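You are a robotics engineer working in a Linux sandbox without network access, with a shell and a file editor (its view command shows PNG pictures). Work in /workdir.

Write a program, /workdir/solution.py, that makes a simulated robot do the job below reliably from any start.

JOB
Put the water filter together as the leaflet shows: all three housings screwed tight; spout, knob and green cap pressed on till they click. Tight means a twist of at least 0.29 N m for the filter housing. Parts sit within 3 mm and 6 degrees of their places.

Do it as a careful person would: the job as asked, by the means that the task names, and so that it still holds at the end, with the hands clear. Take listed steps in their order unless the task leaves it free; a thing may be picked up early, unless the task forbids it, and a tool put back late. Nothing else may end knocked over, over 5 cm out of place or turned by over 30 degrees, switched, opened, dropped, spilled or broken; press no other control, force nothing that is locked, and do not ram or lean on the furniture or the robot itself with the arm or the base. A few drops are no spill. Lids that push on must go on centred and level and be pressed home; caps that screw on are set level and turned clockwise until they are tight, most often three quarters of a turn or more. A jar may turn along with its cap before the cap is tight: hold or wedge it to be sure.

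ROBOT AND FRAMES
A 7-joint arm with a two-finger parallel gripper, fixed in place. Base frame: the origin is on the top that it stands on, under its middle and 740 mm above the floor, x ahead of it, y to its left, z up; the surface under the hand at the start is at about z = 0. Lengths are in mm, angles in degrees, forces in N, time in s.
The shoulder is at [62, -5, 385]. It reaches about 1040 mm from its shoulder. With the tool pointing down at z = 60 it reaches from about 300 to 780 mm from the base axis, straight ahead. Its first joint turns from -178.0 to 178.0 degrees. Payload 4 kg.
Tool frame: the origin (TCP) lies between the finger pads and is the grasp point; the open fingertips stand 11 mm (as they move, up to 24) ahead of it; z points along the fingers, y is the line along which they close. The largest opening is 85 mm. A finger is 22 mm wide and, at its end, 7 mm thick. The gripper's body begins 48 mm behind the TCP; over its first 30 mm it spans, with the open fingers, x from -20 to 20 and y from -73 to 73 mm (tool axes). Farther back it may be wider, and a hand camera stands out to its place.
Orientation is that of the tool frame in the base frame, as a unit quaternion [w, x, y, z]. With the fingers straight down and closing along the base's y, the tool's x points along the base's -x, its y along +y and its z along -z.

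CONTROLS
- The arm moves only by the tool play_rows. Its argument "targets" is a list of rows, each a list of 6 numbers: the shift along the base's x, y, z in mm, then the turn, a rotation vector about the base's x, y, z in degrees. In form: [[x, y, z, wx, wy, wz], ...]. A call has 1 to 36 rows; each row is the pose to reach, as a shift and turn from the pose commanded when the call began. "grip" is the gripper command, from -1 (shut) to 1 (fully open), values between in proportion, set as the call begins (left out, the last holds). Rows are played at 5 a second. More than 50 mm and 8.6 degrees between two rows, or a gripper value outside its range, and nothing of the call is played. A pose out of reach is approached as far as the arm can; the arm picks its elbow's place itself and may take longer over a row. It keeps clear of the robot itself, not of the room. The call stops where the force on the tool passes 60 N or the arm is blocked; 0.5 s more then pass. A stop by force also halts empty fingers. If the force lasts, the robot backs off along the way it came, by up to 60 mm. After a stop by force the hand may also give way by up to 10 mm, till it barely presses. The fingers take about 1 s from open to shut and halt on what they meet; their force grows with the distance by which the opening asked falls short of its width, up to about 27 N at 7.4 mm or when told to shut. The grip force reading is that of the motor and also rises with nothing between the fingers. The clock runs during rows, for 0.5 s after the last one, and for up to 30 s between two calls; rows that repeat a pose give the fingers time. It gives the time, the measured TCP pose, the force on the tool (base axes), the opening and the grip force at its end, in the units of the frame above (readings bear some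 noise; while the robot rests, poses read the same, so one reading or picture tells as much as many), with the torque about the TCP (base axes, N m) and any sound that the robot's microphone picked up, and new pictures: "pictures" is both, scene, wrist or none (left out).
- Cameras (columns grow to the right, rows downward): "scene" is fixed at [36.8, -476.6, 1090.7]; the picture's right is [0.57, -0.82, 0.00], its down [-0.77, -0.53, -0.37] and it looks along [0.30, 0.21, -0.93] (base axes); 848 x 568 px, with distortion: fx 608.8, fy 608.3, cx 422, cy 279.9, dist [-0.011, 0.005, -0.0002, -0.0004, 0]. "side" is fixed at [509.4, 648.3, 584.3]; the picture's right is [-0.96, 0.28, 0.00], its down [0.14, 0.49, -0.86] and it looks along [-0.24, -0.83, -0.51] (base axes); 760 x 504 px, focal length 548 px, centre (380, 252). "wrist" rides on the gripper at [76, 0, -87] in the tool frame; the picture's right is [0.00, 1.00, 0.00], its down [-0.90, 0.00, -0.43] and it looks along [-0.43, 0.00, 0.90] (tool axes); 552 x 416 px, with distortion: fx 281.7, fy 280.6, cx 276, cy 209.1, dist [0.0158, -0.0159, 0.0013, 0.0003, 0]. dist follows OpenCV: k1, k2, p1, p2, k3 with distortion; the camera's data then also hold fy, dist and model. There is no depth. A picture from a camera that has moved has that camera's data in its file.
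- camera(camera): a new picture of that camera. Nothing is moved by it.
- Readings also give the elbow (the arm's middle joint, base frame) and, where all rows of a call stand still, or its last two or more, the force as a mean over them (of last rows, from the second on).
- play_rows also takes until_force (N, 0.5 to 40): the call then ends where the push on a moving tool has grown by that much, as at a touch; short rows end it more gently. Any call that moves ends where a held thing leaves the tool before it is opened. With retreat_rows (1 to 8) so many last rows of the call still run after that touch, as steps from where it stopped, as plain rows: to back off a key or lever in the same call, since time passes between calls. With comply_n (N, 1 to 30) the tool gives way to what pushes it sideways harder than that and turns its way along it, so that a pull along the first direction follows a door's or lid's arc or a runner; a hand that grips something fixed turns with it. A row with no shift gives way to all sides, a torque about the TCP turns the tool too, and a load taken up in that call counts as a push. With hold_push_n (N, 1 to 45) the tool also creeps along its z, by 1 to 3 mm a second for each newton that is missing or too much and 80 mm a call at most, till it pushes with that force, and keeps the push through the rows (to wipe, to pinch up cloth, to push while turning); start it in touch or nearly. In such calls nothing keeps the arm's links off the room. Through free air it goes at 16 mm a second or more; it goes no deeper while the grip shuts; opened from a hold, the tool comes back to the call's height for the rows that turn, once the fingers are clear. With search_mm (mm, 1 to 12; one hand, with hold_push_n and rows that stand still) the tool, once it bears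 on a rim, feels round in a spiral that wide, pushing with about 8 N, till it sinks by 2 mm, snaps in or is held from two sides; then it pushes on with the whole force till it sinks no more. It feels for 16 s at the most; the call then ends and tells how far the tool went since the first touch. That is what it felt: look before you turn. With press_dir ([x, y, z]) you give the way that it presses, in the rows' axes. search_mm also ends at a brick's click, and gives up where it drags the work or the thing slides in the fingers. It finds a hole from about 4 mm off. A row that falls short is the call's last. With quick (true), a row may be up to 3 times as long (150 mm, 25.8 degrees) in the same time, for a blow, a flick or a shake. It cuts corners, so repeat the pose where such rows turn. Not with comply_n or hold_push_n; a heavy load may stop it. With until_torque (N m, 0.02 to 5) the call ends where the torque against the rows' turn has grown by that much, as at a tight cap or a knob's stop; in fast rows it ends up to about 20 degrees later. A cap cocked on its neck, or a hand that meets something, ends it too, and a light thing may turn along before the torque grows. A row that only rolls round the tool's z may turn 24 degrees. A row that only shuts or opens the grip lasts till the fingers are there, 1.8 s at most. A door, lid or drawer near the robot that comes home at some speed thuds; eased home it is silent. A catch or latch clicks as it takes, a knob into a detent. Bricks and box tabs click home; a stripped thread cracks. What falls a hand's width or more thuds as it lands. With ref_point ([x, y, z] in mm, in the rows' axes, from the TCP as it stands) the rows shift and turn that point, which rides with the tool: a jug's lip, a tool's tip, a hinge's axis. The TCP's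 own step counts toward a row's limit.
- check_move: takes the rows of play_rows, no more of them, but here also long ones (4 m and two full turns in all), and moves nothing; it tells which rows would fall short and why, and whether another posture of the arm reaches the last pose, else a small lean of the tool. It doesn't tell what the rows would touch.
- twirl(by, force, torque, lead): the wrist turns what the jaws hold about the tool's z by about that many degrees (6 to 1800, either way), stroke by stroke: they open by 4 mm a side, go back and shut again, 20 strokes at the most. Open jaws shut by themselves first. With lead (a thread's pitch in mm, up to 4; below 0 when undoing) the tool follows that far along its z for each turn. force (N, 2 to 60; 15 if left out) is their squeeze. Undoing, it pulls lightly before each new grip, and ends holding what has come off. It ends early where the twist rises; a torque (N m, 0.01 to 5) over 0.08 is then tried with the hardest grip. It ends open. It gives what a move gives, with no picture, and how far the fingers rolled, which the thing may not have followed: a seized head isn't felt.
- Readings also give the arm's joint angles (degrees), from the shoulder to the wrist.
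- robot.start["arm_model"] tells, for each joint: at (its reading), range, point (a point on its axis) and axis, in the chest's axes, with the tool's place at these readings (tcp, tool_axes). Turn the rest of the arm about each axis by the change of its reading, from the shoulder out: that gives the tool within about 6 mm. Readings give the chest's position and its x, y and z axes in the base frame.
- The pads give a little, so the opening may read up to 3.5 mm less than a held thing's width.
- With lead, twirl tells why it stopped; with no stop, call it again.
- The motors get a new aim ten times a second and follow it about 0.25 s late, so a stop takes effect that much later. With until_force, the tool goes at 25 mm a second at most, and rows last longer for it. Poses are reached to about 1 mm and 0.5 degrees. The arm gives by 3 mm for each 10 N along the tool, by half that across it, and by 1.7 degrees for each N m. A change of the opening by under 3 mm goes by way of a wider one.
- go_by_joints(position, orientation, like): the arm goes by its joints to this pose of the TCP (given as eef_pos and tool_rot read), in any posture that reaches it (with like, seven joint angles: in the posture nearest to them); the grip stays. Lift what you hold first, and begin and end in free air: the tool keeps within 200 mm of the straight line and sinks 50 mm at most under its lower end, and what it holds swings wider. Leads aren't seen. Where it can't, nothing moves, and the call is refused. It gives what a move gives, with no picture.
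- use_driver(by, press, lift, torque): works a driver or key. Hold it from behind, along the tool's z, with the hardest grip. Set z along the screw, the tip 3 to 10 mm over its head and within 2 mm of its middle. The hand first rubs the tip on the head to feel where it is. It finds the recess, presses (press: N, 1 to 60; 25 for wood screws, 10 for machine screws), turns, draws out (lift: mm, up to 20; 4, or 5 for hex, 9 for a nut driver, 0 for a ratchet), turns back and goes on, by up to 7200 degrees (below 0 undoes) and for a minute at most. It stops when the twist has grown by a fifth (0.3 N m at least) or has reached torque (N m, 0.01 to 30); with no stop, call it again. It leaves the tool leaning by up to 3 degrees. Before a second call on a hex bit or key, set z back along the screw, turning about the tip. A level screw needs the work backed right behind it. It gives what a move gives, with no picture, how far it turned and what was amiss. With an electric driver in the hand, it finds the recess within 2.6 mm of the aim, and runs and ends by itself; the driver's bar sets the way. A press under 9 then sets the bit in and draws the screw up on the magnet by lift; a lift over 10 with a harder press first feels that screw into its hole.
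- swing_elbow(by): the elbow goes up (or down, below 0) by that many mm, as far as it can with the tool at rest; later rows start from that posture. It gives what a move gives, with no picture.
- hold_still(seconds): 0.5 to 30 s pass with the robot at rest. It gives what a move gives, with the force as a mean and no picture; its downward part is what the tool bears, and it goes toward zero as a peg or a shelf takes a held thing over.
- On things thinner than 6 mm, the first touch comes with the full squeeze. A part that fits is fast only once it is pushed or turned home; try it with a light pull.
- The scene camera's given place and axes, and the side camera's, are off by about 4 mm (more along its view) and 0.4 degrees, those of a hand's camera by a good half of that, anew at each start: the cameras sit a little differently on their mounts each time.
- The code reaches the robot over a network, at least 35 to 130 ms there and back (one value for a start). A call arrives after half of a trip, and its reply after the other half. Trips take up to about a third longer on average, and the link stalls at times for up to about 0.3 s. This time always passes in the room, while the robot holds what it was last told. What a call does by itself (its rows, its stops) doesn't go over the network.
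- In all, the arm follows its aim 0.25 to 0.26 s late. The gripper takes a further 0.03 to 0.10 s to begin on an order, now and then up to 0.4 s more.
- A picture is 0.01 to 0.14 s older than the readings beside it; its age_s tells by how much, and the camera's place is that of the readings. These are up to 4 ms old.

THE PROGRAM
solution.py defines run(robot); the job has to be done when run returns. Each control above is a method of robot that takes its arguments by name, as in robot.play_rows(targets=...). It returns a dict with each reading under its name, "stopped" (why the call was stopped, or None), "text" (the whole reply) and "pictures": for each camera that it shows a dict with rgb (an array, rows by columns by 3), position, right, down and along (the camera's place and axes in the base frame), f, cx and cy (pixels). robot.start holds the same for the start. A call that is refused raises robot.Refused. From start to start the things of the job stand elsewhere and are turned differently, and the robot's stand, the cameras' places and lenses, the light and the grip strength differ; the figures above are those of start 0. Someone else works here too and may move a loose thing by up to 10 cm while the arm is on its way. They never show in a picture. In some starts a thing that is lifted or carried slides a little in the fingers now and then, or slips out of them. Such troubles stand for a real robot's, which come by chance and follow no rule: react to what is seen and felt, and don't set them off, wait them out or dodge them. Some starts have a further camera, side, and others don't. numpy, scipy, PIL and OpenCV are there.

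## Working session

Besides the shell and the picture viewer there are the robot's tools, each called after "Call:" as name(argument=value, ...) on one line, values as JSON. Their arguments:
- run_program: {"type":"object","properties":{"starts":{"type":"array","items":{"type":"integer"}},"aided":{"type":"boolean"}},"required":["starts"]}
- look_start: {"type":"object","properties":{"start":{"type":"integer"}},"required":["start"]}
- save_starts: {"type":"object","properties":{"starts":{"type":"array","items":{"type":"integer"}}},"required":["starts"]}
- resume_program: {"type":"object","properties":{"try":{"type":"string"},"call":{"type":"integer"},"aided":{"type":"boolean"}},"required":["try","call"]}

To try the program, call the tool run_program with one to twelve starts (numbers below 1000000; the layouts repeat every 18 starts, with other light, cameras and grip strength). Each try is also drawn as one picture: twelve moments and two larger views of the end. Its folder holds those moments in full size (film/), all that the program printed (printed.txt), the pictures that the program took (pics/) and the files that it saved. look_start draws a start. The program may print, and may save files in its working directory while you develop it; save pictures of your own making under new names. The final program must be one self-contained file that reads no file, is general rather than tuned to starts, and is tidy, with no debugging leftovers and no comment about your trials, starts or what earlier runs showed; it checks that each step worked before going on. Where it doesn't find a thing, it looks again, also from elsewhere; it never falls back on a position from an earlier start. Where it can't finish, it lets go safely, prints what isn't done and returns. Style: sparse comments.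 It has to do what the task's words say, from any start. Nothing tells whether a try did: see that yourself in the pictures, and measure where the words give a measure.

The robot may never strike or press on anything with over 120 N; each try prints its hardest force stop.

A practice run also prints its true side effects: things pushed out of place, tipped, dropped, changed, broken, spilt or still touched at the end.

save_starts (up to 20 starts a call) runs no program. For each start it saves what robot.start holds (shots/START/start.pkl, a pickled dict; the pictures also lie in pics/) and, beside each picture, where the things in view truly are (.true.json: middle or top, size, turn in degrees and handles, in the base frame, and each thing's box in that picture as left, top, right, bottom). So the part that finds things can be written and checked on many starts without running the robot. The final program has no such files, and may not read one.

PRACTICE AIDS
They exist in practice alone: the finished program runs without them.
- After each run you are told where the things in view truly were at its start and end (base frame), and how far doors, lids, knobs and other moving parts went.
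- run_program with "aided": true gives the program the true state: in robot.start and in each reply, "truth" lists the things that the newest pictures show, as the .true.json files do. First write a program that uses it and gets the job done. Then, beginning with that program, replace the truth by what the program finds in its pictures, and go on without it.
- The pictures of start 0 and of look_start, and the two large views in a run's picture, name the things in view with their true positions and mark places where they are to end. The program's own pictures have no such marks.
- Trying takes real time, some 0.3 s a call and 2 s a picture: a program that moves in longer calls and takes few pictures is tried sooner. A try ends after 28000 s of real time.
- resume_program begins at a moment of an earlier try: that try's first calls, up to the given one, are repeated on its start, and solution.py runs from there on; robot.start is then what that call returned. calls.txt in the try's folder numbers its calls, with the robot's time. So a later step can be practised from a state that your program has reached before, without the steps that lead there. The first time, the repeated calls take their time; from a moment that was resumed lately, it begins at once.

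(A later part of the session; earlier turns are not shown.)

Call:
run_program(starts=[1802,1804,1806,1808,1809,1810,1811,1812], aided=true)

```text
start 1802: the program ran to its end; ended at 1188 s after 392 calls; force stops 0; side effects: none; picture: runs/019_start1802/film.png
truly, at the start (base frame, mm): water filter base middle [322.0, 131.0, 29.0], turned -95.0 degrees; sealing ring middle [219.0, 576.0, 14.0], turned -90.0 degrees; sediment cartridge middle [519.0, 492.0, 46.0], turned -57.0 degrees; cartridge stopper middle [540.0, 420.0, 8.0], turned -16.0 degrees; sealing ring middle [219.0, 495.0, 14.0], turned -90.0 degrees; carbon cartridge middle [404.0, 501.0, 50.0], turned -132.0 degrees; cartridge stopper middle [455.0, 215.0, 8.0], turned 155.0 degrees; sealing ring middle [219.0, 414.0, 14.0], turned -90.0 degrees; mineral cartridge middle [406.0, 589.0, 50.0], turned 123.0 degrees; cartridge stopper middle [70.0, 610.0, 8.0], turned -160.0 degrees; filter housing middle [372.0, -178.0, 64.0], turned 8.0 degrees; filter housing middle [540.0, -116.0, 60.0], turned -126.0 degrees; filter housing middle [383.0, -98.0, 64.0], turned -91.0 degrees; filter spout middle [305.0, -155.0, 74.0], turned -90.0 degrees; flow knob middle [257.0, -175.0, 14.0], turned -123.0 degrees; vent cap middle [252.0, -231.0, 11.0], turned -124.0 degrees
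truly, at the end (base frame, mm): water filter base middle [322.0, 130.0, 29.0], turned -96.0 degrees; sealing ring middle [320.0, 67.0, 42.0], turned -135.0 degrees; sediment cartridge middle [338.0, 238.0, 86.0], turned 6.0 degrees; cartridge stopper middle [329.0, 152.0, 133.0], turned -54.0 degrees; sealing ring middle [329.0, 153.0, 42.0], turned -95.0 degrees; carbon cartridge middle [329.0, 153.0, 86.0], turned -98.0 degrees; cartridge stopper middle [319.0, 67.0, 133.0], turned 169.0 degrees; sealing ring middle [339.0, 237.0, 42.0], turned -145.0 degrees; mineral cartridge middle [319.0, 67.0, 86.0], turned 157.0 degrees; cartridge stopper middle [338.0, 238.0, 133.0], turned 164.0 degrees; filter housing middle [329.0, 152.0, 103.0], turned 104.0 degrees; filter housing middle [320.0, 66.0, 103.0], turned -143.0 degrees; filter housing middle [338.0, 237.0, 103.0], turned -91.0 degrees; filter spout middle [326.0, -24.0, 111.0], turned -96.0 degrees; flow knob middle [264.0, 14.0, 51.0], turned 42.0 degrees; vent cap middle [276.0, 201.0, 47.0], turned -20.0 degrees
The water filter is put together. 391 calls; 0 troubles

start 1804: the program ran to its end; ended at 1241 s after 403 calls; force stops 0; side effects: none; picture: runs/019_start1804/film.png
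truly, at the start (base frame, mm): water filter base middle [317.0, -138.0, 29.0], turned -86.0 degrees; sealing ring middle [219.0, 276.0, 14.0], turned -90.0 degrees; sediment cartridge middle [370.0, 200.0, 50.0], turned -117.0 degrees; cartridge stopper middle [401.0, 290.0, 12.0], turned -59.0 degrees; sealing ring middle [219.0, 195.0, 14.0], turned -90.0 degrees; carbon cartridge middle [444.0, 3.0, 46.0], turned -32.0 degrees; cartridge stopper middle [450.0, -170.0, 8.0], turned 72.0 degrees; sealing ring middle [219.0, 114.0, 14.0], turned -90.0 degrees; mineral cartridge middle [563.0, 132.0, 46.0], turned 115.0 degrees; cartridge stopper middle [296.0, 289.0, 12.0], turned -173.0 degrees; filter housing middle [545.0, -434.0, 60.0], turned 165.0 degrees; filter housing middle [281.0, -536.0, 64.0], turned 11.0 degrees; filter housing middle [560.0, -520.0, 60.0], turned -170.0 degrees; filter spout middle [284.0, -444.0, 74.0], turned -86.0 degrees; flow knob middle [324.0, -636.0, 10.0], turned 160.0 degrees; vent cap middle [389.0, -531.0, 11.0], turned 163.0 degrees
truly, at the end (base frame, mm): water filter base middle [315.0, -138.0, 29.0], turned -86.0 degrees; sealing ring middle [312.0, -29.0, 42.0], turned -155.0 degrees; sediment cartridge middle [313.0, -29.0, 86.0], turned 167.0 degrees; cartridge stopper middle [324.0, -201.0, 133.0], turned 155.0 degrees; sealing ring middle [318.0, -116.0, 42.0], turned -154.0 degrees; carbon cartridge middle [319.0, -115.0, 86.0], turned 52.0 degrees; cartridge stopper middle [312.0, -29.0, 133.0], turned 67.0 degrees; sealing ring middle [324.0, -202.0, 42.0], turned -126.0 degrees; mineral cartridge middle [324.0, -200.0, 86.0], turned 99.0 degrees; cartridge stopper middle [318.0, -115.0, 133.0], turned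 42.0 degrees; filter housing middle [318.0, -116.0, 103.0], turned 175.0 degrees; filter housing middle [312.0, -30.0, 103.0], turned 32.0 degrees; filter housing middle [324.0, -201.0, 103.0], turned -96.0 degrees; filter spout middle [346.0, -289.0, 111.0], turned -86.0 degrees; flow knob middle [278.0, -263.0, 51.0], turned 124.0 degrees; vent cap middle [257.0, -77.0, 47.0], turned 87.0 degrees
The water filter is put together. 401 calls; 0 troubles

start 1806: the program ran to its end; ended at 1451 s after 478 calls; force stops 0; side effects: none; picture: runs/019_start1806/film.png
truly, at the start (base frame, mm): water filter base middle [278.0, 265.0, 29.0], turned 90.0 degrees; sealing ring middle [219.0, 676.0, 14.0], turned -90.0 degrees; sediment cartridge middle [390.0, 519.0, 50.0], turned -171.0 degrees; cartridge stopper middle [534.0, 634.0, 8.0], turned 105.0 degrees; sealing ring middle [219.0, 595.0, 14.0], turned -90.0 degrees; carbon cartridge middle [427.0, 281.0, 46.0], turned 163.0 degrees; cartridge stopper middle [375.0, 628.0, 12.0], turned 34.0 degrees; sealing ring middle [219.0, 514.0, 14.0], turned -90.0 degrees; mineral cartridge middle [13.0, 666.0, 46.0], turned 7.0 degrees; cartridge stopper middle [434.0, 578.0, 12.0], turned -71.0 degrees; filter housing middle [411.0, -25.0, 64.0], turned -171.0 degrees; filter housing middle [222.0, -172.0, 64.0], turned -102.0 degrees; filter housing middle [263.0, -256.0, 60.0], turned -11.0 degrees; filter spout middle [321.0, -79.0, 74.0], turned -88.0 degrees; flow knob middle [399.0, 81.0, 10.0], turned 175.0 degrees; vent cap middle [431.0, -132.0, 11.0], turned 44.0 degrees
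truly, at the end (base frame, mm): water filter base middle [276.0, 265.0, 29.0], turned 89.0 degrees; sealing ring middle [273.0, 329.0, 42.0], turned -70.0 degrees; sediment cartridge middle [270.0, 158.0, 86.0], turned -152.0 degrees; cartridge stopper middle [272.0, 330.0, 133.0], turned 174.0 degrees; sealing ring middle [271.0, 243.0, 42.0], turned -69.0 degrees; carbon cartridge middle [272.0, 244.0, 86.0], turned -167.0 degrees; cartridge stopper middle [272.0, 244.0, 133.0], turned -26.0 degrees; sealing ring middle [270.0, 158.0, 42.0], turned -151.0 degrees; mineral cartridge middle [273.0, 330.0, 86.0], turned 36.0 degrees; cartridge stopper middle [270.0, 157.0, 133.0], turned 179.0 degrees; filter housing middle [271.0, 157.0, 103.0], turned 179.0 degrees; filter housing middle [273.0, 329.0, 103.0], turned -104.0 degrees; filter housing middle [272.0, 243.0, 103.0], turned 57.0 degrees; filter spout middle [257.0, 419.0, 111.0], turned 90.0 degrees; flow knob middle [323.0, 387.0, 51.0], turned -116.0 degrees; vent cap middle [329.0, 199.0, 47.0], turned -4.0 degrees
The water filter is put together. 478 calls; 2 troubles

start 1808: the program ran to its end; ended at 1784 s after 583 calls; force stops 1, the hardest at 67 N; side effects: none; picture: runs/019_start1808/film.png
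truly, at the start (base frame, mm): water filter base middle [291.0, -82.0, 29.0], turned 96.0 degrees; sealing ring middle [219.0, 326.0, 14.0], turned -90.0 degrees; sediment cartridge middle [378.0, 248.0, 50.0], turned -169.0 degrees; cartridge stopper middle [349.0, 298.0, 12.0], turned -13.0 degrees; sealing ring middle [219.0, 245.0, 14.0], turned -90.0 degrees; carbon cartridge middle [418.0, -180.0, 46.0], turned -10.0 degrees; cartridge stopper middle [291.0, 192.0, 12.0], turned 69.0 degrees; sealing ring middle [219.0, 164.0, 14.0], turned -90.0 degrees; mineral cartridge middle [588.0, 217.0, 46.0], turned 2.0 degrees; cartridge stopper middle [367.0, 146.0, 12.0], turned -49.0 degrees; filter housing middle [551.0, -431.0, 60.0], turned 17.0 degrees; filter housing middle [425.0, -379.0, 64.0], turned 25.0 degrees; filter housing middle [574.0, -517.0, 60.0], turned -171.0 degrees; filter spout middle [294.0, -410.0, 74.0], turned -88.0 degrees; flow knob middle [118.0, -267.0, 10.0], turned -141.0 degrees; vent cap middle [231.0, -486.0, 11.0], turned 177.0 degrees
truly, at the end (base frame, mm): water filter base middle [315.0, -70.0, 29.0], turned -127.0 degrees; sealing ring middle [384.0, 14.0, 42.0], turned -162.0 degrees; sediment cartridge middle [383.0, 15.0, 86.0], turned -44.0 degrees; cartridge stopper middle [383.0, 15.0, 133.0], turned 101.0 degrees; sealing ring middle [332.0, -55.0, 42.0], turned -36.0 degrees; carbon cartridge middle [333.0, -54.0, 86.0], turned 117.0 degrees; cartridge stopper middle [281.0, -122.0, 133.0], turned -101.0 degrees; sealing ring middle [280.0, -122.0, 42.0], turned -45.0 degrees; mineral cartridge middle [281.0, -123.0, 86.0], turned 89.0 degrees; cartridge stopper middle [332.0, -54.0, 133.0], turned 141.0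 degrees; filter housing middle [332.0, -55.0, 103.0], turned 140.0 degrees; filter housing middle [384.0, 14.0, 104.0], turned -158.0 degrees; filter housing middle [280.0, -123.0, 109.0], turned 22.0 degrees; filter spout middle [294.0, -410.0, 74.0], turned -88.0 degrees; flow knob middle [205.0, -139.0, 51.0], turned 82.0 degrees; vent cap middle [312.0, 15.0, 47.0], turned 3.0 degrees
Giving up, as the housing was not found. Not fitted: vent cap, ring, ring, ring, sediment cartridge, mineral cartridge, stopper, stopper, stopper, housing, housing, housing, spout 580 calls; 3 troubles

start 1809: the program ran to its end; ended at 1227 s after 474 calls; force stops 0; side effects: wf bung1 on the floor; picture: runs/019_start1809/film.png
truly, at the start (base frame, mm): water filter base middle [310.0, -31.0, 29.0], turned 58.0 degrees; sealing ring middle [219.0, 376.0, 14.0], turned -90.0 degrees; sediment cartridge middle [596.0, 335.0, 46.0], turned -51.0 degrees; cartridge stopper middle [382.0, 186.0, 12.0], turned -18.0 degrees; sealing ring middle [219.0, 295.0, 14.0], turned -90.0 degrees; carbon cartridge middle [368.0, 339.0, 50.0], turned -13.0 degrees; cartridge stopper middle [445.0, 204.0, 12.0], turned -57.0 degrees; sealing ring middle [219.0, 214.0, 14.0], turned -90.0 degrees; mineral cartridge middle [294.0, 326.0, 50.0], turned 98.0 degrees; cartridge stopper middle [443.0, 372.0, 12.0], turned 94.0 degrees; filter housing middle [422.0, -277.0, 64.0], turned -102.0 degrees; filter housing middle [214.0, -297.0, 64.0], turned 57.0 degrees; filter housing middle [358.0, -373.0, 64.0], turned 94.0 degrees; filter spout middle [300.0, -330.0, 74.0], turned -90.0 degrees; flow knob middle [247.0, -373.0, 14.0], turned -139.0 degrees; vent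 cap middle [74.0, -254.0, 7.0], turned -47.0 degrees
truly, at the end (base frame, mm): water filter base middle [262.0, -88.0, 33.0], turned 38.0 degrees; sealing ring middle [173.0, -151.0, 48.0], turned -53.0 degrees; sediment cartridge middle [174.0, -148.0, 92.0], turned 93.0 degrees; cartridge stopper middle [-1154.0, 1011.0, -727.0], turned -34.0 degrees; sealing ring middle [242.0, -97.0, 46.0], turned -173.0 degrees; carbon cartridge middle [241.0, -96.0, 90.0], turned -20.0 degrees; cartridge stopper middle [296.0, 160.0, 14.0], turned 135.0 degrees; sealing ring middle [310.0, -45.0, 44.0], turned 167.0 degrees; mineral cartridge middle [310.0, -43.0, 88.0], turned 102.0 degrees; cartridge stopper middle [175.0, -145.0, 139.0], turned -118.0 degrees; filter housing middle [174.0, -148.0, 116.0], turned -11.0 degrees; filter housing middle [214.0, -297.0, 64.0], turned 57.0 degrees; filter housing middle [358.0, -373.0, 64.0], turned 94.0 degrees; filter spout middle [300.0, -331.0, 73.0], turned -90.0 degrees; flow knob middle [386.0, -49.0, 53.0], turned -151.0 degrees; vent cap middle [243.0, -169.0, 54.0], turned -13.0 degrees
Giving up, as the housing was not found. Not fitted: vent cap, knob, ring, ring, ring, sediment cartridge, carbon cartridge, stopper, stopper, housing, housing, housing, spout 473 calls; 4 troubles

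start 1810: the program ran to its end; ended at 1297 s after 427 calls; force stops 0; side effects: none; picture: runs/019_start1810/film.png
truly, at the start (base frame, mm): water filter base middle [337.0, -161.0, 29.0], turned -101.0 degrees; sealing ring middle [219.0, 276.0, 14.0], turned -90.0 degrees; sediment cartridge middle [400.0, 191.0, 50.0], turned -15.0 degrees; cartridge stopper middle [432.0, 81.0, 13.0], turned -106.0 degrees; sealing ring middle [219.0, 195.0, 14.0], turned -90.0 degrees; carbon cartridge middle [311.0, 157.0, 50.0], turned 107.0 degrees; cartridge stopper middle [124.0, 319.0, 8.0], turned -49.0 degrees; sealing ring middle [219.0, 114.0, 14.0], turned -90.0 degrees; mineral cartridge middle [423.0, 273.0, 50.0], turned -90.0 degrees; cartridge stopper middle [362.0, 37.0, 8.0], turned 76.0 degrees; filter housing middle [606.0, -432.0, 60.0], turned -42.0 degrees; filter housing middle [241.0, -382.0, 64.0], turned 68.0 degrees; filter housing middle [267.0, -670.0, 60.0], turned -106.0 degrees; filter spout middle [305.0, -455.0, 74.0], turned -90.0 degrees; flow knob middle [109.0, -371.0, 10.0], turned 88.0 degrees; vent cap middle [194.0, -498.0, 11.0], turned -139.0 degrees
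truly, at the end (base frame, mm): water filter base middle [336.0, -161.0, 29.0], turned -100.0 degrees; sealing ring middle [360.0, -56.0, 42.0], turned -108.0 degrees; sediment cartridge middle [360.0, -54.0, 86.0], turned -15.0 degrees; cartridge stopper middle [345.0, -139.0, 133.0], turned -145.0 degrees; sealing ring middle [344.0, -140.0, 42.0], turned -109.0 degrees; carbon cartridge middle [345.0, -139.0, 86.0], turned 87.0 degrees; cartridge stopper middle [360.0, -55.0, 133.0], turned 120.0 degrees; sealing ring middle [329.0, -224.0, 42.0], turned -120.0 degrees; mineral cartridge middle [329.0, -224.0, 86.0], turned 160.0 degrees; cartridge stopper middle [329.0, -224.0, 133.0], turned 66.0 degrees; filter housing middle [329.0, -225.0, 103.0], turned -48.0 degrees; filter housing middle [360.0, -56.0, 103.0], turned 59.0 degrees; filter housing middle [345.0, -140.0, 103.0], turned -30.0 degrees; filter spout middle [329.0, -316.0, 111.0], turned -100.0 degrees; flow knob middle [270.0, -273.0, 51.0], turned 141.0 degrees; vent cap middle [295.0, -87.0, 47.0], turned -121.0 degrees
The water filter is put together. 424 calls; 1 troubles

start 1811: the program ran to its end; ended at 2242 s after 751 calls; force stops 0; side effects: none; picture: runs/019_start1811/film.png
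truly, at the start (base frame, mm): water filter base middle [331.0, -187.0, 29.0], turned -90.0 degrees; sealing ring middle [219.0, 226.0, 14.0], turned -90.0 degrees; sediment cartridge middle [336.0, 82.0, 50.0], turned -140.0 degrees; cartridge stopper middle [123.0, 233.0, 8.0], turned -32.0 degrees; sealing ring middle [219.0, 145.0, 14.0], turned -90.0 degrees; carbon cartridge middle [453.0, -197.0, 46.0], turned -114.0 degrees; cartridge stopper middle [368.0, 230.0, 12.0], turned 96.0 degrees; sealing ring middle [219.0, 64.0, 14.0], turned -90.0 degrees; mineral cartridge middle [547.0, 72.0, 46.0], turned -64.0 degrees; cartridge stopper middle [287.0, 180.0, 12.0], turned 60.0 degrees; filter housing middle [386.0, -475.0, 64.0], turned 49.0 degrees; filter housing middle [111.0, -338.0, 60.0], turned -111.0 degrees; filter housing middle [248.0, -611.0, 64.0], turned 102.0 degrees; filter spout middle [305.0, -505.0, 74.0], turned -90.0 degrees; flow knob middle [175.0, -691.0, 10.0], turned 88.0 degrees; vent cap middle [188.0, -482.0, 11.0], turned -168.0 degrees
truly, at the end (base frame, mm): water filter base middle [328.0, -187.0, 29.0], turned -89.0 degrees; sealing ring middle [332.0, -78.0, 42.0], turned -169.0 degrees; sediment cartridge middle [332.0, -79.0, 86.0], turned -169.0 degrees; cartridge stopper middle [332.0, -79.0, 133.0], turned -51.0 degrees; sealing ring middle [332.0, -163.0, 42.0], turned -109.0 degrees; carbon cartridge middle [333.0, -165.0, 86.0], turned -113.0 degrees; cartridge stopper middle [333.0, -250.0, 133.0], turned -18.0 degrees; sealing ring middle [333.0, -251.0, 42.0], turned -129.0 degrees; mineral cartridge middle [333.0, -250.0, 86.0], turned -94.0 degrees; cartridge stopper middle [333.0, -164.0, 133.0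], turned -9.0 degrees; filter housing middle [332.0, -79.0, 103.0], turned 74.0 degrees; filter housing middle [332.0, -165.0, 103.0], turned -22.0 degrees; filter housing middle [333.0, -251.0, 103.0], turned -170.0 degrees; filter spout middle [287.0, -513.0, 13.0], turned -39.0 degrees; flow knob middle [284.0, -309.0, 51.0], turned -162.0 degrees; vent cap middle [274.0, -122.0, 47.0], turned -158.0 degrees
Giving up, as the spout could not be fitted. Not fitted: spout 751 calls; 16 troubles

start 1812: the program ran to its end; ended at 1163 s after 383 calls; force stops 0; side effects: none; picture: runs/019_start1812/film.png
truly, at the start (base frame, mm): water filter base middle [361.0, -124.0, 29.0], turned -92.0 degrees; sealing ring middle [219.0, 276.0, 14.0], turned -90.0 degrees; sediment cartridge middle [561.0, 141.0, 46.0], turned -110.0 degrees; cartridge stopper middle [131.0, 344.0, 8.0], turned -107.0 degrees; sealing ring middle [219.0, 195.0, 14.0], turned -90.0 degrees; carbon cartridge middle [152.0, 18.0, 46.0], turned -135.0 degrees; cartridge stopper middle [335.0, 230.0, 12.0], turned 171.0 degrees; sealing ring middle [219.0, 114.0, 14.0], turned -90.0 degrees; mineral cartridge middle [428.0, 223.0, 50.0], turned 82.0 degrees; cartridge stopper middle [296.0, 303.0, 12.0], turned -138.0 degrees; filter housing middle [434.0, -633.0, 60.0], turned 158.0 degrees; filter housing middle [279.0, -674.0, 60.0], turned 116.0 degrees; filter housing middle [211.0, -441.0, 64.0], turned 95.0 degrees; filter spout middle [305.0, -455.0, 74.0], turned -90.0 degrees; flow knob middle [411.0, -507.0, 14.0], turned -111.0 degrees; vent cap middle [245.0, -314.0, 7.0], turned -120.0 degrees
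truly, at the end (base frame, mm): water filter base middle [357.0, -124.0, 29.0], turned -91.0 degrees; sealing ring middle [364.0, -17.0, 42.0], turned -80.0 degrees; sediment cartridge middle [365.0, -15.0, 86.0], turned -162.0 degrees; cartridge stopper middle [365.0, -16.0, 133.0], turned 91.0 degrees; sealing ring middle [363.0, -102.0, 42.0], turned -130.0 degrees; carbon cartridge middle [362.0, -102.0, 86.0], turned 154.0 degrees; cartridge stopper middle [360.0, -187.0, 133.0], turned 99.0 degrees; sealing ring middle [361.0, -188.0, 42.0], turned -132.0 degrees; mineral cartridge middle [361.0, -188.0, 86.0], turned 81.0 degrees; cartridge stopper middle [363.0, -102.0, 133.0], turned -160.0 degrees; filter housing middle [361.0, -188.0, 103.0], turned 131.0 degrees; filter housing middle [362.0, -102.0, 103.0], turned -109.0 degrees; filter housing middle [364.0, -16.0, 103.0], turned 93.0 degrees; filter spout middle [375.0, -278.0, 111.0], turned -91.0 degrees; flow knob middle [309.0, -245.0, 51.0], turned -151.0 degrees; vent cap middle [305.0, -58.0, 47.0], turned -121.0 degrees
The water filter is put together. 380 calls; 0 troubles
```

```bash
cd /workdir && python3 -m dev.sus runs/019_start1802 runs/019_start1804 runs/019_start1806 runs/019_start1810 runs/019_start1812 | cut -c1-190
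```

```text
== runs/019_start1802
survey 70.7 mount [ 1.1  0.3 -1.3] [ 0.01 -0.09 -0.21] bias [-0.3  0.7 -0.2] missing []
   KNOB  held knob [67] score 0.45 seen 0.9 p [ 0.8 0.3 -0.8 0. 0. 0. ] lean 0 same 0.40 err [ 0.6 -0.9 1.5] true tilt 4
   KNOB  base base [67] score 0.00 seen 0.0 p [ 0.3 -0.4 0. 0. 0. -0.1] lean 0
   RING  held ring [107] score 0.90 seen 0.9 p [-0.3 -0. 0.3 -2.1 -7.2 0. ] lean 3 same 0.62 err [-0.6 -1.3 -0.7] true tilt 3
   RING  base base [107] score 0.00 seen 0.0 p [ 0.7 -0.5 0. 0. 0. -0.1] lean 0
   SEDIM  held sediment cartridge [151] score 0.86 seen 0.9 p [ 2.4 0.2 -1.4 0.1 8.8 0. ] lean 0 same 0.87 err [ 0.1 -1. 1.1] true tilt 0
   SEDIM  base base [151] score 0.00 seen 0.0 p [ 0.5 -0.7 0. 0. 0. -0. ] lean 0
   CARBO  held carbon cartridge [172] score 0.94 seen 0.8 p [ 0.9 0.1 -0.9 0.1 8.5 0. ] lean 1 same 0.92 err [ 0.5 -0.2 1.1] true tilt 0
   CARBO  base base [172] score 0.00 seen 0.0 p [ 0.5 0.1 0. 0. 0. -0.1] lean 0
   MINER  base base [192] score 0.00 seen 0.0 p [ 0.4 -0.1 0. 0. 0. -0.1] lean 0
   STOPP  base base [238] score 0.00 seen 0.0 p [ 0. -0.3 0. 0. 0. 0. ] lean 0
   STOPP  held stopper [260] score 0.54 seen 0.6 p [ 0.6 0.1 -0.3 0. 0. 0. ] lean 0 same 0.54 err [ 0.6 -1.1 -0.1] true tilt 1
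   STOPP  base base [260] score 0.00 seen 0.0 p [ 0.9 -0.2 0. 0. 0. -0.2] lean 0
   HOUSI  held housing [305] score 0.74 seen 0.9 p [-2.7 0.3 3. 0. 3.4 0. ] lean 1 same 0.63 err [-0.1 0.1 0.7] true tilt 0
   HOUSI  base base [305] score 0.00 seen 0.0 p [0. 0. 0. 0. 0. 0.] lean 0
   HOUSI  base base [317, 319] score 0.00 seen 0.0 p [0. 0. 0. 0. 0. 0.] lean 0
   HOUSI  base base [342] score 0.00 seen 0.0 p [0. 0. 0. 0. 0. 0.] lean 0
   HOUSI  base base [357, 359] score 0.00 seen 0.0 p [0. 0. 0. 0. 0. 0.] lean 0
   SPOUT  held spout [383] score 0.73 seen 0.5 p [-3.2 0. -1.8 -0.2 -3.4 0. ] lean 3 same 0.67 err [-0. -2.2 0.6] true tilt 0
   SPOUT  base base [383] score 0.00 seen 0.0 p [0. 0. 0. 0. 0. 0.] lean 0
The water filter is put together.
== runs/019_start1804
survey 49.2 mount [ 1.3 -0.9  0.2] [0.16 0.13 0.08] bias [-0.3 -0.6 -0.2] missing []
   VENT  base base [36] score 0.00 seen 0.0 p [0. 0. 0. 0. 0. 0.] lean 0
   KNOB  base base [60] score 0.00 seen 0.0 p [0. 0. 0. 0. 0. 0.] lean 0
   RING  held ring [80] score 0.87 seen 0.9 p [-1.2 -0. 1.2 1.5 8. 0. ] lean 2 same 0.65 err [-0.5 1. -0.7] true tilt 2
   RING  base base [80] score 0.00 seen 0.0 p [0. 0. 0. 0. 0. 0.] lean 0
   RING  held ring [101] score 0.94 seen 0.9 p [-0.8 -0.2 0.2 -2.7 -7.6 0. ] lean 3 same 0.50 err [-1.1 1. -0.6] true tilt 3
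   RING  base base [101] score 0.00 seen 0.0 p [0. 0. 0. 0. 0. 0.] lean 0
   RING  held ring [118] score 0.91 seen 0.9 p [-0.5 -0.1 0.9 2.4 12.6 0. ] lean 3 same 0.44 err [-1.2 -0.1 -1.2] true tilt 3
   RING  118 263.7 SLID [-1. -0.1 -0.7] gap 57.4 F [0.1 0. 0.1]
   RING  base base [120] score 0.00 seen 0.0 p [0. 0. 0. 0. 0. 0.] lean 0
   RING  122 271.9 lowered 3: [ 0.2 -0.2 4.2] gap 57.4 F [-0.3 -0.2 0. ] stop
   RING  seated ring [125] score 0.79 seen 0.6 p [-0.1 -0.3 0.8 -0.7 -0.1 0. ] lean 1 err [-0.4 0.4 -5.2] true tilt 13
   SEDIM  base base [138] score 0.00 seen 0.0 p [0. 0. 0. 0. 0. 0.] lean 0
   CARBO  held carbon cartridge [160] score 0.99 seen 0.8 p [-3. -0.1 1.7 -0. 2.6 0. ] lean 0 same 0.97 err [0.5 1. 0.7] true tilt 0
   CARBO  base base [160] score 0.00 seen 0.0 p [0. 0. 0. 0. 0. 0.] lean 0
   MINER  base base [182] score 0.00 seen 0.0 p [0. 0. 0. 0. 0. 0.] lean 0
   STOPP  base base [215] score 0.00 seen 0.0 p [0. 0. 0. 0. 0. 0.] lean 0
   STOPP  base base [237] score 0.00 seen 0.0 p [0. 0. 0. 0. 0. 0.] lean 0
   STOPP  base base [260] score 0.00 seen 0.0 p [0. 0. 0. 0. 0. 0.] lean 0
   HOUSI  base base [281] score 0.00 seen 0.0 p [0. 0. 0. 0. 0. 0.] lean 0
   HOUSI  base base [292, 294] score 0.00 seen 0.0 p [0. 0. 0. 0. 0. 0.] lean 0
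   HOUSI  base base [317] score 0.00 seen 0.0 p [0. 0. 0. 0. 0. 0.] lean 0
   HOUSI  base base [328, 330] score 0.00 seen 0.0 p [0. 0. 0. 0. 0. 0.] lean 0
   HOUSI  base base [366, 368] score 0.00 seen 0.0 p [0. 0. 0. 0. 0. 0.] lean 0
   SPOUT  base base [393] score 0.00 seen 0.0 p [0. 0. 0. 0. 0. 0.] lean 0
The water filter is put together.
== runs/019_start1806
survey 65.8 mount [ 0.6 -0.4  0.6] [ 0.19  0.09 -0.23] bias [0.1 0.8 0. ] missing []
   VENT  held vent cap [35] score 0.69 seen 1.0 p [-2.7 0.1 -0.5 0. 0. 0. ] lean 0 same 0.11 err [-0.3 -0.8 -2.6] true tilt 7
   VENT  35 118.9 SLID [-1.3 -2.4 0.5] gap 17.7 F [ 0.6 -0.6 0.3]
   VENT  held vent cap [37] score 0.72 seen 1.0 p [-0.1 0.1 0.1 0. 0. 0. ] lean 0 same 0.70 err [ 0.2 -1.5 -2.7] true tilt 7
   VENT  base base [37] score 0.00 seen 0.0 p [0. 0. 0. 0. 0. 0.] lean 0
   VENT  held vent cap [46] score 0.70 seen 1.0 p [-0.1 0.1 0.1 0. 0. 0. ] lean 0 same 0.70 err [-0.4 -1.9 -2.1] true tilt 7
   VENT  base base [48, 50] score 0.00 seen 0.0 p [0. 0. 0. 0. 0. 0.] lean 0
   VENT  held vent cap [60] score 0.59 seen 1.0 p [-1.4 0. -0.4 0. 0. 0. ] lean 0 same 0.07 err [-1.3 -1.6 -3.1] true tilt 6
   VENT  66 209.2 lowered 20: [ 0.1 -0.1 -3.3] gap 17.7 F [-0.7 -1.9 8.5]
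   VENT  held vent cap [69] score 0.62 seen 1.0 p [-1.4 0. -0.4 0. 0. 0. ] lean 0 same 0.09 err [-2.2 -1.6 -3.8] true tilt 6
   VENT  75 228.5 lowered 23: [-0. 0. -3.4] gap 17.7 F [-1.4 -0.9 10.1]
Trying again, as the vent cap did not go on.
   Tryin  held vent cap [79] score 0.59 seen 1.0 p [-1.4 0.1 -0.5 0. 0. 0. ] lean 0 same 0.09 err [-2. -1.5 -3.3] true tilt 6
   Tryin  80 239.3 lowered 3: [ 0.1 0.1 -3.2] gap 17.7 F [0.3 0.4 0.6] stop
   Tryin  inspect vent cap [84, 86, 89, 91] score 0.64 seen 4.0 p [1.9 1.6 0. 0. 0. 0. ] lean 0 worth 0.47 err [-28.7 87.6 0.2] true tilt 0
   Tryin  91 265.6 hole 0.42 0.04 gap 26.5 F [ 0. -0.1 0.7]
   VENT  hover vent cap [94] score 0.00 seen 1.0 p [-0.1 -0.1 0. 0. 0. 0. ] lean 0 err [-28.8 87.5 0.2] true tilt 0
Trying again, as the vent cap is not where it was.
   VENT  109 323.0 hole 0.42 0.09 gap 85.1 F [-0.7 1.1 -0.1]
   VENT  base base [122] score 0.00 seen 0.0 p [ 0. -0.6 0. 0. 0. -0.1] lean 0
   VENT  ~ 128 play_rows None snap
   KNOB  base base [148] score 0.00 seen 0.0 p [ 0.5 -0.3 0. 0. 0. -0.1] lean 0
   RING  held ring [167] score 0.90 seen 0.9 p [ -2.5 0.1 -0.7 -0.4 -15. 0. ] lean 0 same 0.64 err [-1. -2. -1.5] true tilt 1
   RING  base base [185] score 0.00 seen 0.0 p [-0.2 -0.5 0. 0. 0. 0. ] lean 0
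   SEDIM  base base [226] score 0.00 seen 0.0 p [-0.2 -0.3 0. 0. 0. -0.1] lean 0
   CARBO  held carbon cartridge [248] score 0.90 seen 0.8 p [0.5 0.3 0.3 0.2 8.7 0. ] lean 0 same 0.91 err [ 0.1 -0.2 0.6] true tilt 0
   CARBO  base base [248] score 0.00 seen 0.0 p [-0.3 -0.3 0. 0. 0. -0.1] lean 0
   MINER  base base [272] score 0.00 seen 0.0 p [-0. -0.3 0. 0. 0. 0.4] lean 0
   STOPP  base base [322] score 0.00 seen 0.0 p [-0. -0.3 0. 0. 0. -0.1] lean 0
   HOUSI  base base [367] score 0.00 seen 0.0 p [ 0.5 -0. 0. 0. 0. -0.1] lean 0
   HOUSI  held housing [395] score 0.68 seen 0.9 p [-0.6 -0. -2.2 -0.1 6.2 0. ] lean 0 same 0.68 err [ 0.1 -0.7 0.7] true tilt 0
   HOUSI  base base [395] score 0.00 seen 0.0 p [-1.8 0.4 0. 0. 0. -0.1] lean 0
   HOUSI  held housing [425] score 0.61 seen 0.9 p [ 7.1 0.4 -1.1 -0.3 -7. 0. ] lean 2 same 0.03 err [ 0.1 -0.6 1.3] true tilt 2
   HOUSI  425 1185.2 SLID [ 6.2 -9.1 0.3] gap 57.6 F [ 0. 0.4 -0.9]
   HOUSI  base base [427] score 0.00 seen 0.0 p [-1.1 -0.2 0. 0. 0. 0.1] lean 0
   HOUSI  base base [441, 443] score 0.00 seen 0.0 p [0. 0. 0. 0. 0. 0.] lean 0
   SPOUT  base base [469] score 0.00 seen 0.0 p [0. 0. 0. 0. 0. 0.] lean 0
   SPOUT  471 1424.3 lowered 3: [ 0.1 0.1 21.3] gap 9.9 F [-0.1 0. 0.2] stop
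   SPOUT  ~ 472 play_rows stopped in row 8: it sank and bears again, or is held from two sides; the commanded pose is now the measured one snap
   SPOUT  472 1441.4 felt: [ 0.1 -0.4 1.5] gap 9.9 F [-0.3 -0.3 6.8] stop
The water filter is put together.
== runs/019_start1810
survey 55.2 mount [ 2.1  0.6 -0. ] [ 0.3  -0.1  -0.03] bias [-0.6  0.4 -0. ] missing []
   VENT  base base [36] score 0.00 seen 0.0 p [-0. 0.3 0. 0. 0. -0.1] lean 0
   KNOB  base base [62] score 0.00 seen 0.0 p [ 0.3 -0.4 0. 0. 0. 0. ] lean 0
   RING  88 229.6 SLID [-0.1 -0.1 -2.1] gap 57.2 F [-0.2 0.8 0.1]
   RING  92 243.0 lowered 3: [-0.1 -0.1 3.7] gap 57.2 F [0.4 0.7 0.1] stop
   RING  base base [112] score 0.00 seen 0.0 p [-0. -0.5 0. 0. 0. -0.1] lean 0
   SEDIM  held sediment cartridge [153] score 0.80 seen 0.9 p [ 0.6 -0. -2.1 -0.2 8.5 0. ] lean 0 same 0.77 err [0.2 0.5 0.6] true tilt 0
   MINER  held mineral cartridge [201] score 0.88 seen 0.9 p [ 4. -0.1 -1.5 0.4 -6. 0. ] lean 0 same 0.85 err [-0.3 0.1 -0.3] true tilt 0
   MINER  base base [201] score 0.00 seen 0.0 p [-0.1 -0.3 0. 0. 0. 0.1] lean 0
   STOPP  hover stopper [217] score 0.01 seen 0.7 p [0.4 0.2 0. 0. 0. 0. ] lean 0 err [ 29.6 -91.4 0.2] true tilt 0
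Trying again, as the stopper is not where it was.
   STOPP  held stopper [268] score 0.48 seen 0.7 p [ 1. -0. -0.3 0. 0. 0. ] lean 0 same 0.41 err [ 0.7 -0.3 -0.3] true tilt 5
   STOPP  held stopper [294] score 0.60 seen 0.7 p [ 2.5 -0.1 0.2 0. 0. 0. ] lean 0 same 0.46 err [0.3 0.1 0.3] true tilt 0
   STOPP  base base [294] score 0.00 seen 0.0 p [ 0.2 -0.2 0. 0. 0. 0. ] lean 0
   HOUSI  held housing [371] score 0.62 seen 0.9 p [ 1.9 0. -2.9 0. 0.3 0. ] lean 0 same 0.59 err [ 0.5 -0.6 0.3] true tilt 0
   HOUSI  base base [386, 388] score 0.00 seen 0.0 p [0. 0. 0. 0. 0. 0.] lean 0
   SPOUT  hover spout [403] score 0.84 seen 1.0 p [-0.1 -2.7 0. 0. 0. 0. ] lean 2 err [ 0.3 -2.5 -0.7] true tilt 3
   SPOUT  414 1276.5 SLID [0.4 2.9 1.2] gap 9.7 F [-0.4 -0.2 -1.2]
   SPOUT  base base [416] score 0.00 seen 0.0 p [0. 0. 0. 0. 0. 0.] lean 0
The water filter is put together.
== runs/019_start1812
survey 49.1 mount [ 0.7 -1.2  3. ] [ 0.16 -0.07  0.31] bias [-0.3 -0.9 -0. ] missing []
   VENT  base base [33] score 0.00 seen 0.0 p [0. 0. 0. 0. 0. 0.] lean 0
   KNOB  held knob [55] score 0.83 seen 0.9 p [ 2.5 0.2 -0.2 0. 0. 0. ] lean 0 same 0.81 err [0.3 1.1 0.8] true tilt 1
   KNOB  base base [55] score 0.00 seen 0.0 p [0. 0. 0. 0. 0. 0.] lean 0
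   RING  held ring [75] score 0.85 seen 0.9 p [-0.8 0. -0.5 -2.7 -0. 0. ] lean 3 same 0.49 err [-1.2 1.1 -2.5] true tilt 3
   RING  75 182.4 SLID [-0.8 -0.4 -1.5] gap 57.2 F [ 0.2 -0.1 0.3]
   RING  base base [77] score 0.00 seen 0.0 p [0. 0. 0. 0. 0. 0.] lean 0
   RING  80 196.1 lowered 3: [0.3 0. 3.2] gap 57.2 F [ 0.1 1.3 -0.6] stop
   RING  base base [94] score 0.00 seen 0.0 p [0. 0. 0. 0. 0. 0.] lean 0
   RING  base base [112] score 0.00 seen 0.0 p [0. 0. 0. 0. 0. 0.] lean 0
   SEDIM  held sediment cartridge [131] score 0.84 seen 0.8 p [ 2.7 0.2 -2.1 -0.1 -6. 0. ] lean 0 same 0.85 err [0.1 0.6 0.6] true tilt 0
   SEDIM  base base [131] score 0.00 seen 0.0 p [0. 0. 0. 0. 0. 0.] lean 0
   CARBO  held carbon cartridge [155] score 0.93 seen 0.8 p [ 2.6 0.3 -1.3 -0.3 -6.5 0. ] lean 3 same 0.75 err [-0.7 2.4 0.9] true tilt 0
   CARBO  155 336.8 SLID [ 0.9 -1.4 1.1] gap 35.5 F [ 0.2 -0.3 -0.3]
   CARBO  held carbon cartridge [157] score 0.94 seen 0.8 p [ 0.4 -0. -4.2 -0.1 -3.3 0. ] lean 0 same 0.92 err [-1. 1.5 1.1] true tilt 3
   CARBO  base base [157] score 0.00 seen 0.0 p [0. 0. 0. 0. 0. 0.] lean 0
   MINER  base base [177] score 0.00 seen 0.0 p [0. 0. 0. 0. 0. 0.] lean 0
   STOPP  base base [201] score 0.00 seen 0.0 p [0. 0. 0. 0. 0. 0.] lean 0
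   STOPP  base base [225] score 0.00 seen 0.0 p [0. 0. 0. 0. 0. 0.] lean 0
   STOPP  base base [249] score 0.00 seen 0.0 p [0. 0. 0. 0. 0. 0.] lean 0
   HOUSI  held housing [269] score 0.66 seen 0.9 p [-0.3 -0.1 -1. -0.1 6.1 0. ] lean 0 same 0.60 err [0.3 0.9 1. ] true tilt 0
   HOUSI  base base [269] score 0.00 seen 0.0 p [0. 0. 0. 0. 0. 0.] lean 0
   HOUSI  base base [281, 283] score 0.00 seen 0.0 p [0. 0. 0. 0. 0. 0.] lean 0
   HOUSI  held housing [305] score 0.62 seen 0.9 p [ 4.2 0.2 -3.1 0. -2.5 0. ] lean 0 same 0.50 err [-0.1 0.5 0.9] true tilt 0
   HOUSI  base base [305] score 0.00 seen 0.0 p [-1.2 -0.1 0. 0. 0. -0.1] lean 0
   HOUSI  base base [343, 345] score 0.00 seen 0.0 p [0. 0. 0. 0. 0. 0.] lean 0
   SPOUT  base base [371] score 0.00 seen 0.0 p [0. 0. 0. 0. 0. 0.] lean 0
   SPOUT  373 1151.2 lowered 3: [-0.1 -0.7 16.6] gap 10.1 F [ 0.5 -0.1 0.3] stop
   SPOUT  ~ 374 play_rows stopped in row 8: it sank and bears again, or is held from two sides; the commanded pose is now the measured one snap
   SPOUT  374 1153.9 felt: [-0.1 -1.6 -0.1] gap 10.1 F [-0.7 -1.3 2.4] stop
   SPOUT  375 1156.9 lowered 17: [ 0. -1.7 -0.1] gap 10.1 F [-4. 1.8 15.2]
The water filter is put together.
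```

```bash
cd /workdir && python3 -m dev.short runs/019_start1808 runs/019_start1809 | cut -c1-900
```

```text
== runs/019_start1808
 survey 64.3 mount [-2. 0.9 -1.3] [ 0.11 -0.08 0.27] bias [0.5 0.4 0.] missing [];
VENT 23: hover .98; held .72; base .00; low3 0.7; ~None snap; low17 -2.3; seated .99;
KNOB 45: inspect .76 w.66; hover .84; held .83; base .00; ~ snap; low3 -0.2; low17 -0.3; seated .81;
RING 67: hover .91; held .88 e2.5; SLID [-1.2 1.1 -0.7]; held .95 e2.3; base .00; low3 0.3; seated .99;
RING 91: hover .90; held .87; base .00; low3 0.2; seated .99;
RING 113: hover .90; held .85; SLID [-1.4 1. -0.2]; held .85; base .00; low3 0.9; seated .99;
SEDI 137: hover .89; held .91; base .00; low3 -0.1; low10 -0.2; seated .84;
CARB 156: hover .98; held .91; base .00; low3 -0.8; low10 -0.9; seated .95;
MINE 177: hover .96; held .96; base .00; low3 -0.1; low10 -0.2; seated .89;
STOP 201: inspect .86 w.78; hover .98; held .67; base .00; low3 -0.; low12 -1.3; seated .93;
STOP 226: inspect .83 w.75; hover .97; held .69; base .00; low3 -0.3; low12 -1.2; seated .00;
STOP 248: inspect .83 w.75; hover .96; held .69; base .00; low3 -0.3; low12 -0.4; seated .00;
HOUS 270: hover .73; held .77; base .00; low4 -0.6; twirl: [-1.2 -0.1 -3.7] 720.0; ~tq; twirl: [-0.2 0.7 -6.1] 374.0 stop; base .00; seated .91;
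HOUS 306: hover .73; held .71; low4 -1.; twirl: [-0.5 -0.4 -4.7] 720.0; ~tq; twirl: [-0.9 -0.4 -6.4] 372.0 stop; base .36; seated .90;
HOUS 341: hover .87; held .67; low4 -0.2; twirl: [ 0.8 0.6 -0.2] 151.0; ~the wrist has no room to roll; twirl: [ 0.8 0.6 -0.] 0.0 stop; ~the wrist has no room to roll; twirl: [ 0.8 0.6 -0.] 0.0 stop; ~the wrist has no room to roll; twirl: [ 0.8 0.6 -0.] 0.0 stop; ! a housing did not come tight.;
HOUS 372: inspect .74 w.51;
HOUS 382: hover .85; held .79 L29/29; SLID [-43.1 26.3 1.8]; ~the held thing left the tool thud; ! a move ended early: the held thing left the tool.;
HOUS 397: inspect .16 w.06 e6.5; DOUBT ring; DOUBT housing; DOUBT housing; DOUBT mineral cartridge; DOUBT stopper; DOUBT vent cap; again .23 w.09 e38.3; inspect .19 w.08 e3.5; again .22 w.09 e55.5; inspect .07 w.01 e18.5; again .21 w.09 e20.1; again .23 w.08 e15.3; again .20 w.07 e7.9; again .18 w.06 e8.4; again .16 w.05 e10.7; again .23 w.05 L87/0 e188.7; again .25 w.09 e3.5; inspect .75 w.44;
VENT 482: ~the force on the tool passed its limit at 67 N (the readings are from after the stop); ! a move ended early: the force on the tool passed its limit at 67 N (the readings are from after the stop).;
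VENT 486: inspect .11 w.02 e9.5; DOUBT ring; DOUBT ring; DOUBT ring; DOUBT stopper; DOUBT stopper; DOUBT sediment cartridge; again .23 w.07 e9.5; again .22 w.07 e9.5; again .15 w.03 e36.6; again .11 w.02 e28.9; again .14 w.04 e9.5; again .14 w.03 e24.3; again .11 w.02 e27.9; again .14 w.02 e120.8; again .14 w.04 e9.5; again .10 w.02 e29.3; again .09 w.01 e44.5; again .09 w.01 e29.8; again .07 w.01 e44.5; Giving up, as the housing was not found. Not fitted: vent cap, ring, ring, ring, sediment cartridge, mineral c;
== runs/019_start1809
 survey 58.6 mount [-2.4 0.7 1.7] [ 0.02 0.21 -0.11] bias [-0.5 -0.6 -0.2] missing [];
VENT 23: hover .96; held .61; base .00; low3 8.5; ~sank snap; felt: [ 1.9 -1.3 -0.] stop; low17 -0.; seated .00;
KNOB 46: inspect .65 w.28; ! the knob is not where it was.;
KNOB 53: again .69 w.52 e2.3; inspect .72 w.60;
KNOB 63: inspect .70 w.36; hover .77; held .88; base .00; ~ snap; low3 0.4; low17 0.3; seated .86;
RING 89: hover .91; held .90; SLID [ 0.7 -0.8 -1.]; held .94; base .00; low3 4.; seated .98;
RING 113: hover .70; held .82; SLID [-1.4 -0. -0.6]; held .86; base .00; low3 4.; seated .96;
RING 135: hover .75; held .81; SLID [-1.2 0. 0.9]; held .84; base .00; low3 3.9; seated .95;
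SEDI 159: hover .95; ! there is no free way.; held .91; low3 0.2; inspect .75 w.66;
SEDI 186: hover .98; held .87; SLID [ 0.6 -0.5 2.1]; held .89; base .00; low3 1.4; low10 1.3; seated .88;
CARB 208: hover .00; held .73; base .00; low3 0.2; low10 -0.2; seated .97;
MINE 226: hover .97; held .93; base .00; low3 15.8; felt: [ 3.5 -1. 0.8]; low10 0.7; seated .96;
STOP 245: inspect .83 w.76; hover .94; held .72; base .00; low3 0.4; low12 0.4; seated .90;
STOP 274: inspect .75 w.67; hover .95; held .71; base .00; low3 -0.; low12 -0.1; seated .90;
STOP 300: inspect .84 w.76; hover .90; held .66; base .00; low3 -0.4; low12 -0.6; seated .99;
HOUS 323: hover .80; held .65; base .00; low4 -0.1; twirl: [-0.3 0.2 0.9] 172.0; ~the wrist has no room to roll; twirl: [-0.3 0.1 1.1] 0.0 stop; ~the wrist has no room to roll; twirl: [-0.3 0.1 1.1] 0.0 stop; ~the wrist has no room to roll; twirl: [-0.3 0.1 1.1] 0.0 stop; ! a housing did not come tight.;
HOUS 352: inspect .68 w.44;
HOUS 362: hover .76; held .53 L36/23 e21.6; SLID [-57.8 33.7 6.3]; ~the held thing left the tool thud, thud, thud; ! a move ended early: the held thing left the tool.;
HOUS 378: DOUBT ring; DOUBT ring; DOUBT ring; DOUBT carbon cartridge; DOUBT stopper; DOUBT stopper; DOUBT vent cap; DOUBT sediment cartridge; DOUBT knob; again .05 w.01 e20.3; again .05 w.00 e56.5; again .04 w.00 e56.5; again .04 w.00 L180/2 e56.5; again .12 w.03 e16.5; again .10 w.02 L89/2 e61.5; again .10 w.02 L90/2 e65.4; again .10 w.02 L90/2 e48.0; again .11 w.02 e16.5; again .10 w.02 L90/2 e311.0; again .10 w.01 L91/2 e313.4; again .09 w.01 L90/2 e307.5; again .11 w.02 e16.5; again .09 w.01 L91/2 e311.3; again .09 w.01 L92/2 e320.7; again .08 w.01 L92/2 e316.0; Giving up, as the housing was not found. Not fitted: vent cap, knob, ring, ring, ring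, sediment cartridge, car;
```

```bash
cd /workdir && python3 -m dev.short runs/019_start1811 | cut -c1-700 | tail -32; grep -n "twirl" runs/019_start1808/calls.txt runs/019_start1809/calls.txt | cut -c1-260; sed -n 335,356p runs/019_start1808/calls.txt | cut -c1-250
```

```text
VENT 23: hover .85; held .65; low3 0.6; ~ snap; low17 -0.6; seated .93;
KNOB 43: inspect .81 w.74; hover .85; held .82; base .00; ~ snap; low3 -0.1; low17 -0.1; seated .87;
RING 69: hover .90; held .88; low3 0.2; seated .00;
RING 90: hover .93; held .86; base .00; low3 0.3; seated .98;
RING 108: hover .89; held .90 e2.1; base .00; low3 0.5; seated .00;
SEDI 130: hover .75; held .93; low3 0.4; low10 0.4; seated .89;
CARB 149: hover .83; held .97; low3 -0.; low10 -0.; seated .97;
MINE 168: hover .95; held .93; low3 0.1; low10 0.1; seated .95;
STOP 192: inspect .75 w.68; hover .00 L0/40 e88.4; ! the stopper is not where it was.;
STOP 202: again .99 w.90 L0/40; inspect .94 w.85 L39/40;
STOP 211: inspect .81 w.73; hover .91; held .66; low3 -0.7; low12 -0.7; seated .91;
STOP 235: inspect .78 w.71; hover .93; held .55; base .00; low3 -0.5; low12 -0.8; seated .90;
STOP 258: inspect .84 w.76 L41/40; hover .99 L41/40; held .89 e2.9; base .00; low3 2.3; low12 1.8; seated .00 e2.4;
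HOUS 280: hover .77; held .75; base .00; low4 0.3; twirl: [ 0. 0.1 -2.3] 720.0; ~tq; twirl: [-3.7 0.7 -3.3] 344.0 stop; seated .81;
HOUS 308: hover .85; held .69; low4 -0.; twirl: [ 0. 0.1 -4.5] 720.0; ~tq; twirl: [-1. -0.1 -6.5] 368.0 stop; seated .83;
HOUS 332: hover .77; held .64; low4 -1.; twirl: [-0.4 -1.6 -3.5] 720.0; ~tq; twirl: [-1.3 0.1 -5.3] 372.0 stop; base .00; seated .85;
SPOU 367: inspect .93 w.79; hover .86; ~the held thing left the tool; ! a move ended early: the held thing left the tool.;
SPOU 385: inspect .20 w.06 L3/93 e59.1; again .67 w.55 L88/93 e2.1; inspect .76 w.65 L93/93;
SPOU 408: MOVE spout from lean 93 to 0 cost 117; hover .77 L93/93; ! there is no free way.; held .86 L94/93; low3 0.7; inspect .79 w.68 L93/93;
SPOU 434: MOVE spout from lean 93 to 0 cost 116; hover .71 L93/93; ! there is no free way.; held .90 L94/93 e2.2; low3 0.9; inspect .77 w.66 L93/93;
SPOU 458: MOVE spout from lean 93 to 0 cost 117; hover .73 L93/93; ! there is no free way.; held .74 L94/94 e2.2; low3 1.2; inspect .76 w.65 L93/93;
SPOU 485: MOVE spout from lean 93 to 0 cost 117; hover .69 L93/93; ! there is no free way.; held .88 L94/93; low3 0.9; inspect .78 w.66 L93/93;
SPOU 509: MOVE spout from lean 93 to 0 cost 117; hover .72 L93/93; ! there is no free way.; held .74 L95/94; SLID [0.6 0.4 2.5]; held .89 L93/92; low3 2.; inspect .75 w.65 L93/93;
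SPOU 534: MOVE spout from lean 93 to 0 cost 117; hover .73 L93/93; ! there is no free way.; held .89 L94/93 e2.6; low3 1.; inspect .76 w.65 L93/93;
SPOU 559: MOVE spout from lean 93 to 0 cost 117; hover .73 L93/93; ! there is no free way.; held .72 L95/94; SLID [0.2 0.3 2.7]; held .86 L92/92 e2.2; low3 2.2; inspect .76 w.66 L93/93;
SPOU 584: MOVE spout from lean 93 to 0 cost 117; hover .70 L93/93; ! there is no free way.; held .77 L94/94 e2.1; low3 1.; inspect .76 w.66 L93/93;
SPOU 607: MOVE spout from lean 93 to 0 cost 117; hover .70 L93/93; ! there is no free way.; held .78 L94/93; low3 1.3; inspect .76 w.66 L93/93;
SPOU 630: MOVE spout from lean 93 to 0 cost 117; hover .69 L93/93; ! there is no free way.; held .85 L94/93 e2.6; low3 0.9; inspect .73 w.64 L93/93;
SPOU 655: MOVE spout from lean 93 to 0 cost 117; hover .70 L93/93; ! there is no free way.; held .91 L94/93 e2.3; low3 0.7; inspect .73 w.63 L93/93;
SPOU 678: MOVE spout from lean 93 to 0 cost 118; hover .67 L93/93; ! there is no free way.; held .92 L94/93 e2.4; low3 1.4; inspect .74 w.65 L93/93;
SPOU 702: MOVE spout from lean 93 to 0 cost 118; hover .67 L93/93; ! there is no free way.; held .89 L94/93; low3 1.5; inspect .74 w.64 L93/93;
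SPOU 726: MOVE spout from lean 93 to 0 cost 118; hover .65 L93/93; ! there is no free way.; held .84 L94/94; low3 1.4; inspect .71 w.62 L93/93; Giving up, as the spout could not be fitted. Not fitted: spout;
runs/019_start1808/calls.txt:291:291 734.8 s twirl
runs/019_start1808/calls.txt:292:292 785.7 s twirl
runs/019_start1808/calls.txt:326:326 950.7 s twirl
runs/019_start1808/calls.txt:327:327 1000.8 s twirl
runs/019_start1808/calls.txt:366:366 1171.5 s twirl
runs/019_start1808/calls.txt:367:367 1173.2 s twirl
runs/019_start1808/calls.txt:368:368 1174.2 s twirl
runs/019_start1808/calls.txt:369:369 1175.3 s twirl
runs/019_start1809/calls.txt:346:346 877.6 s twirl
runs/019_start1809/calls.txt:347:347 879.0 s twirl
runs/019_start1809/calls.txt:348:348 879.9 s twirl
runs/019_start1809/calls.txt:349:349 880.8 s twirl
335 1025.6 s camera
336 1029.2 s go_by_joints
337 1029.3 s camera
338 1035.4 s go_by_joints
339 1035.6 s camera
340 1042.6 s go_by_joints
341 1042.7 s camera
342 1045.0 s play_rows
343 1048.5 s go_by_joints
344 1051.8 s go_by_joints
345 1052.9 s go_by_joints
346 1053.0 s camera
347 1053.9 s play_rows
348 1056.0 s play_rows
349 1058.6 s play_rows
350 1061.3 s play_rows
351 1064.0 s play_rows
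352 1065.9 s play_rows
353 1067.2 s play_rows
354 1074.8 s go_by_joints
355 1077.4 s go_by_joints
356 1083.9 s go_by_joints
```

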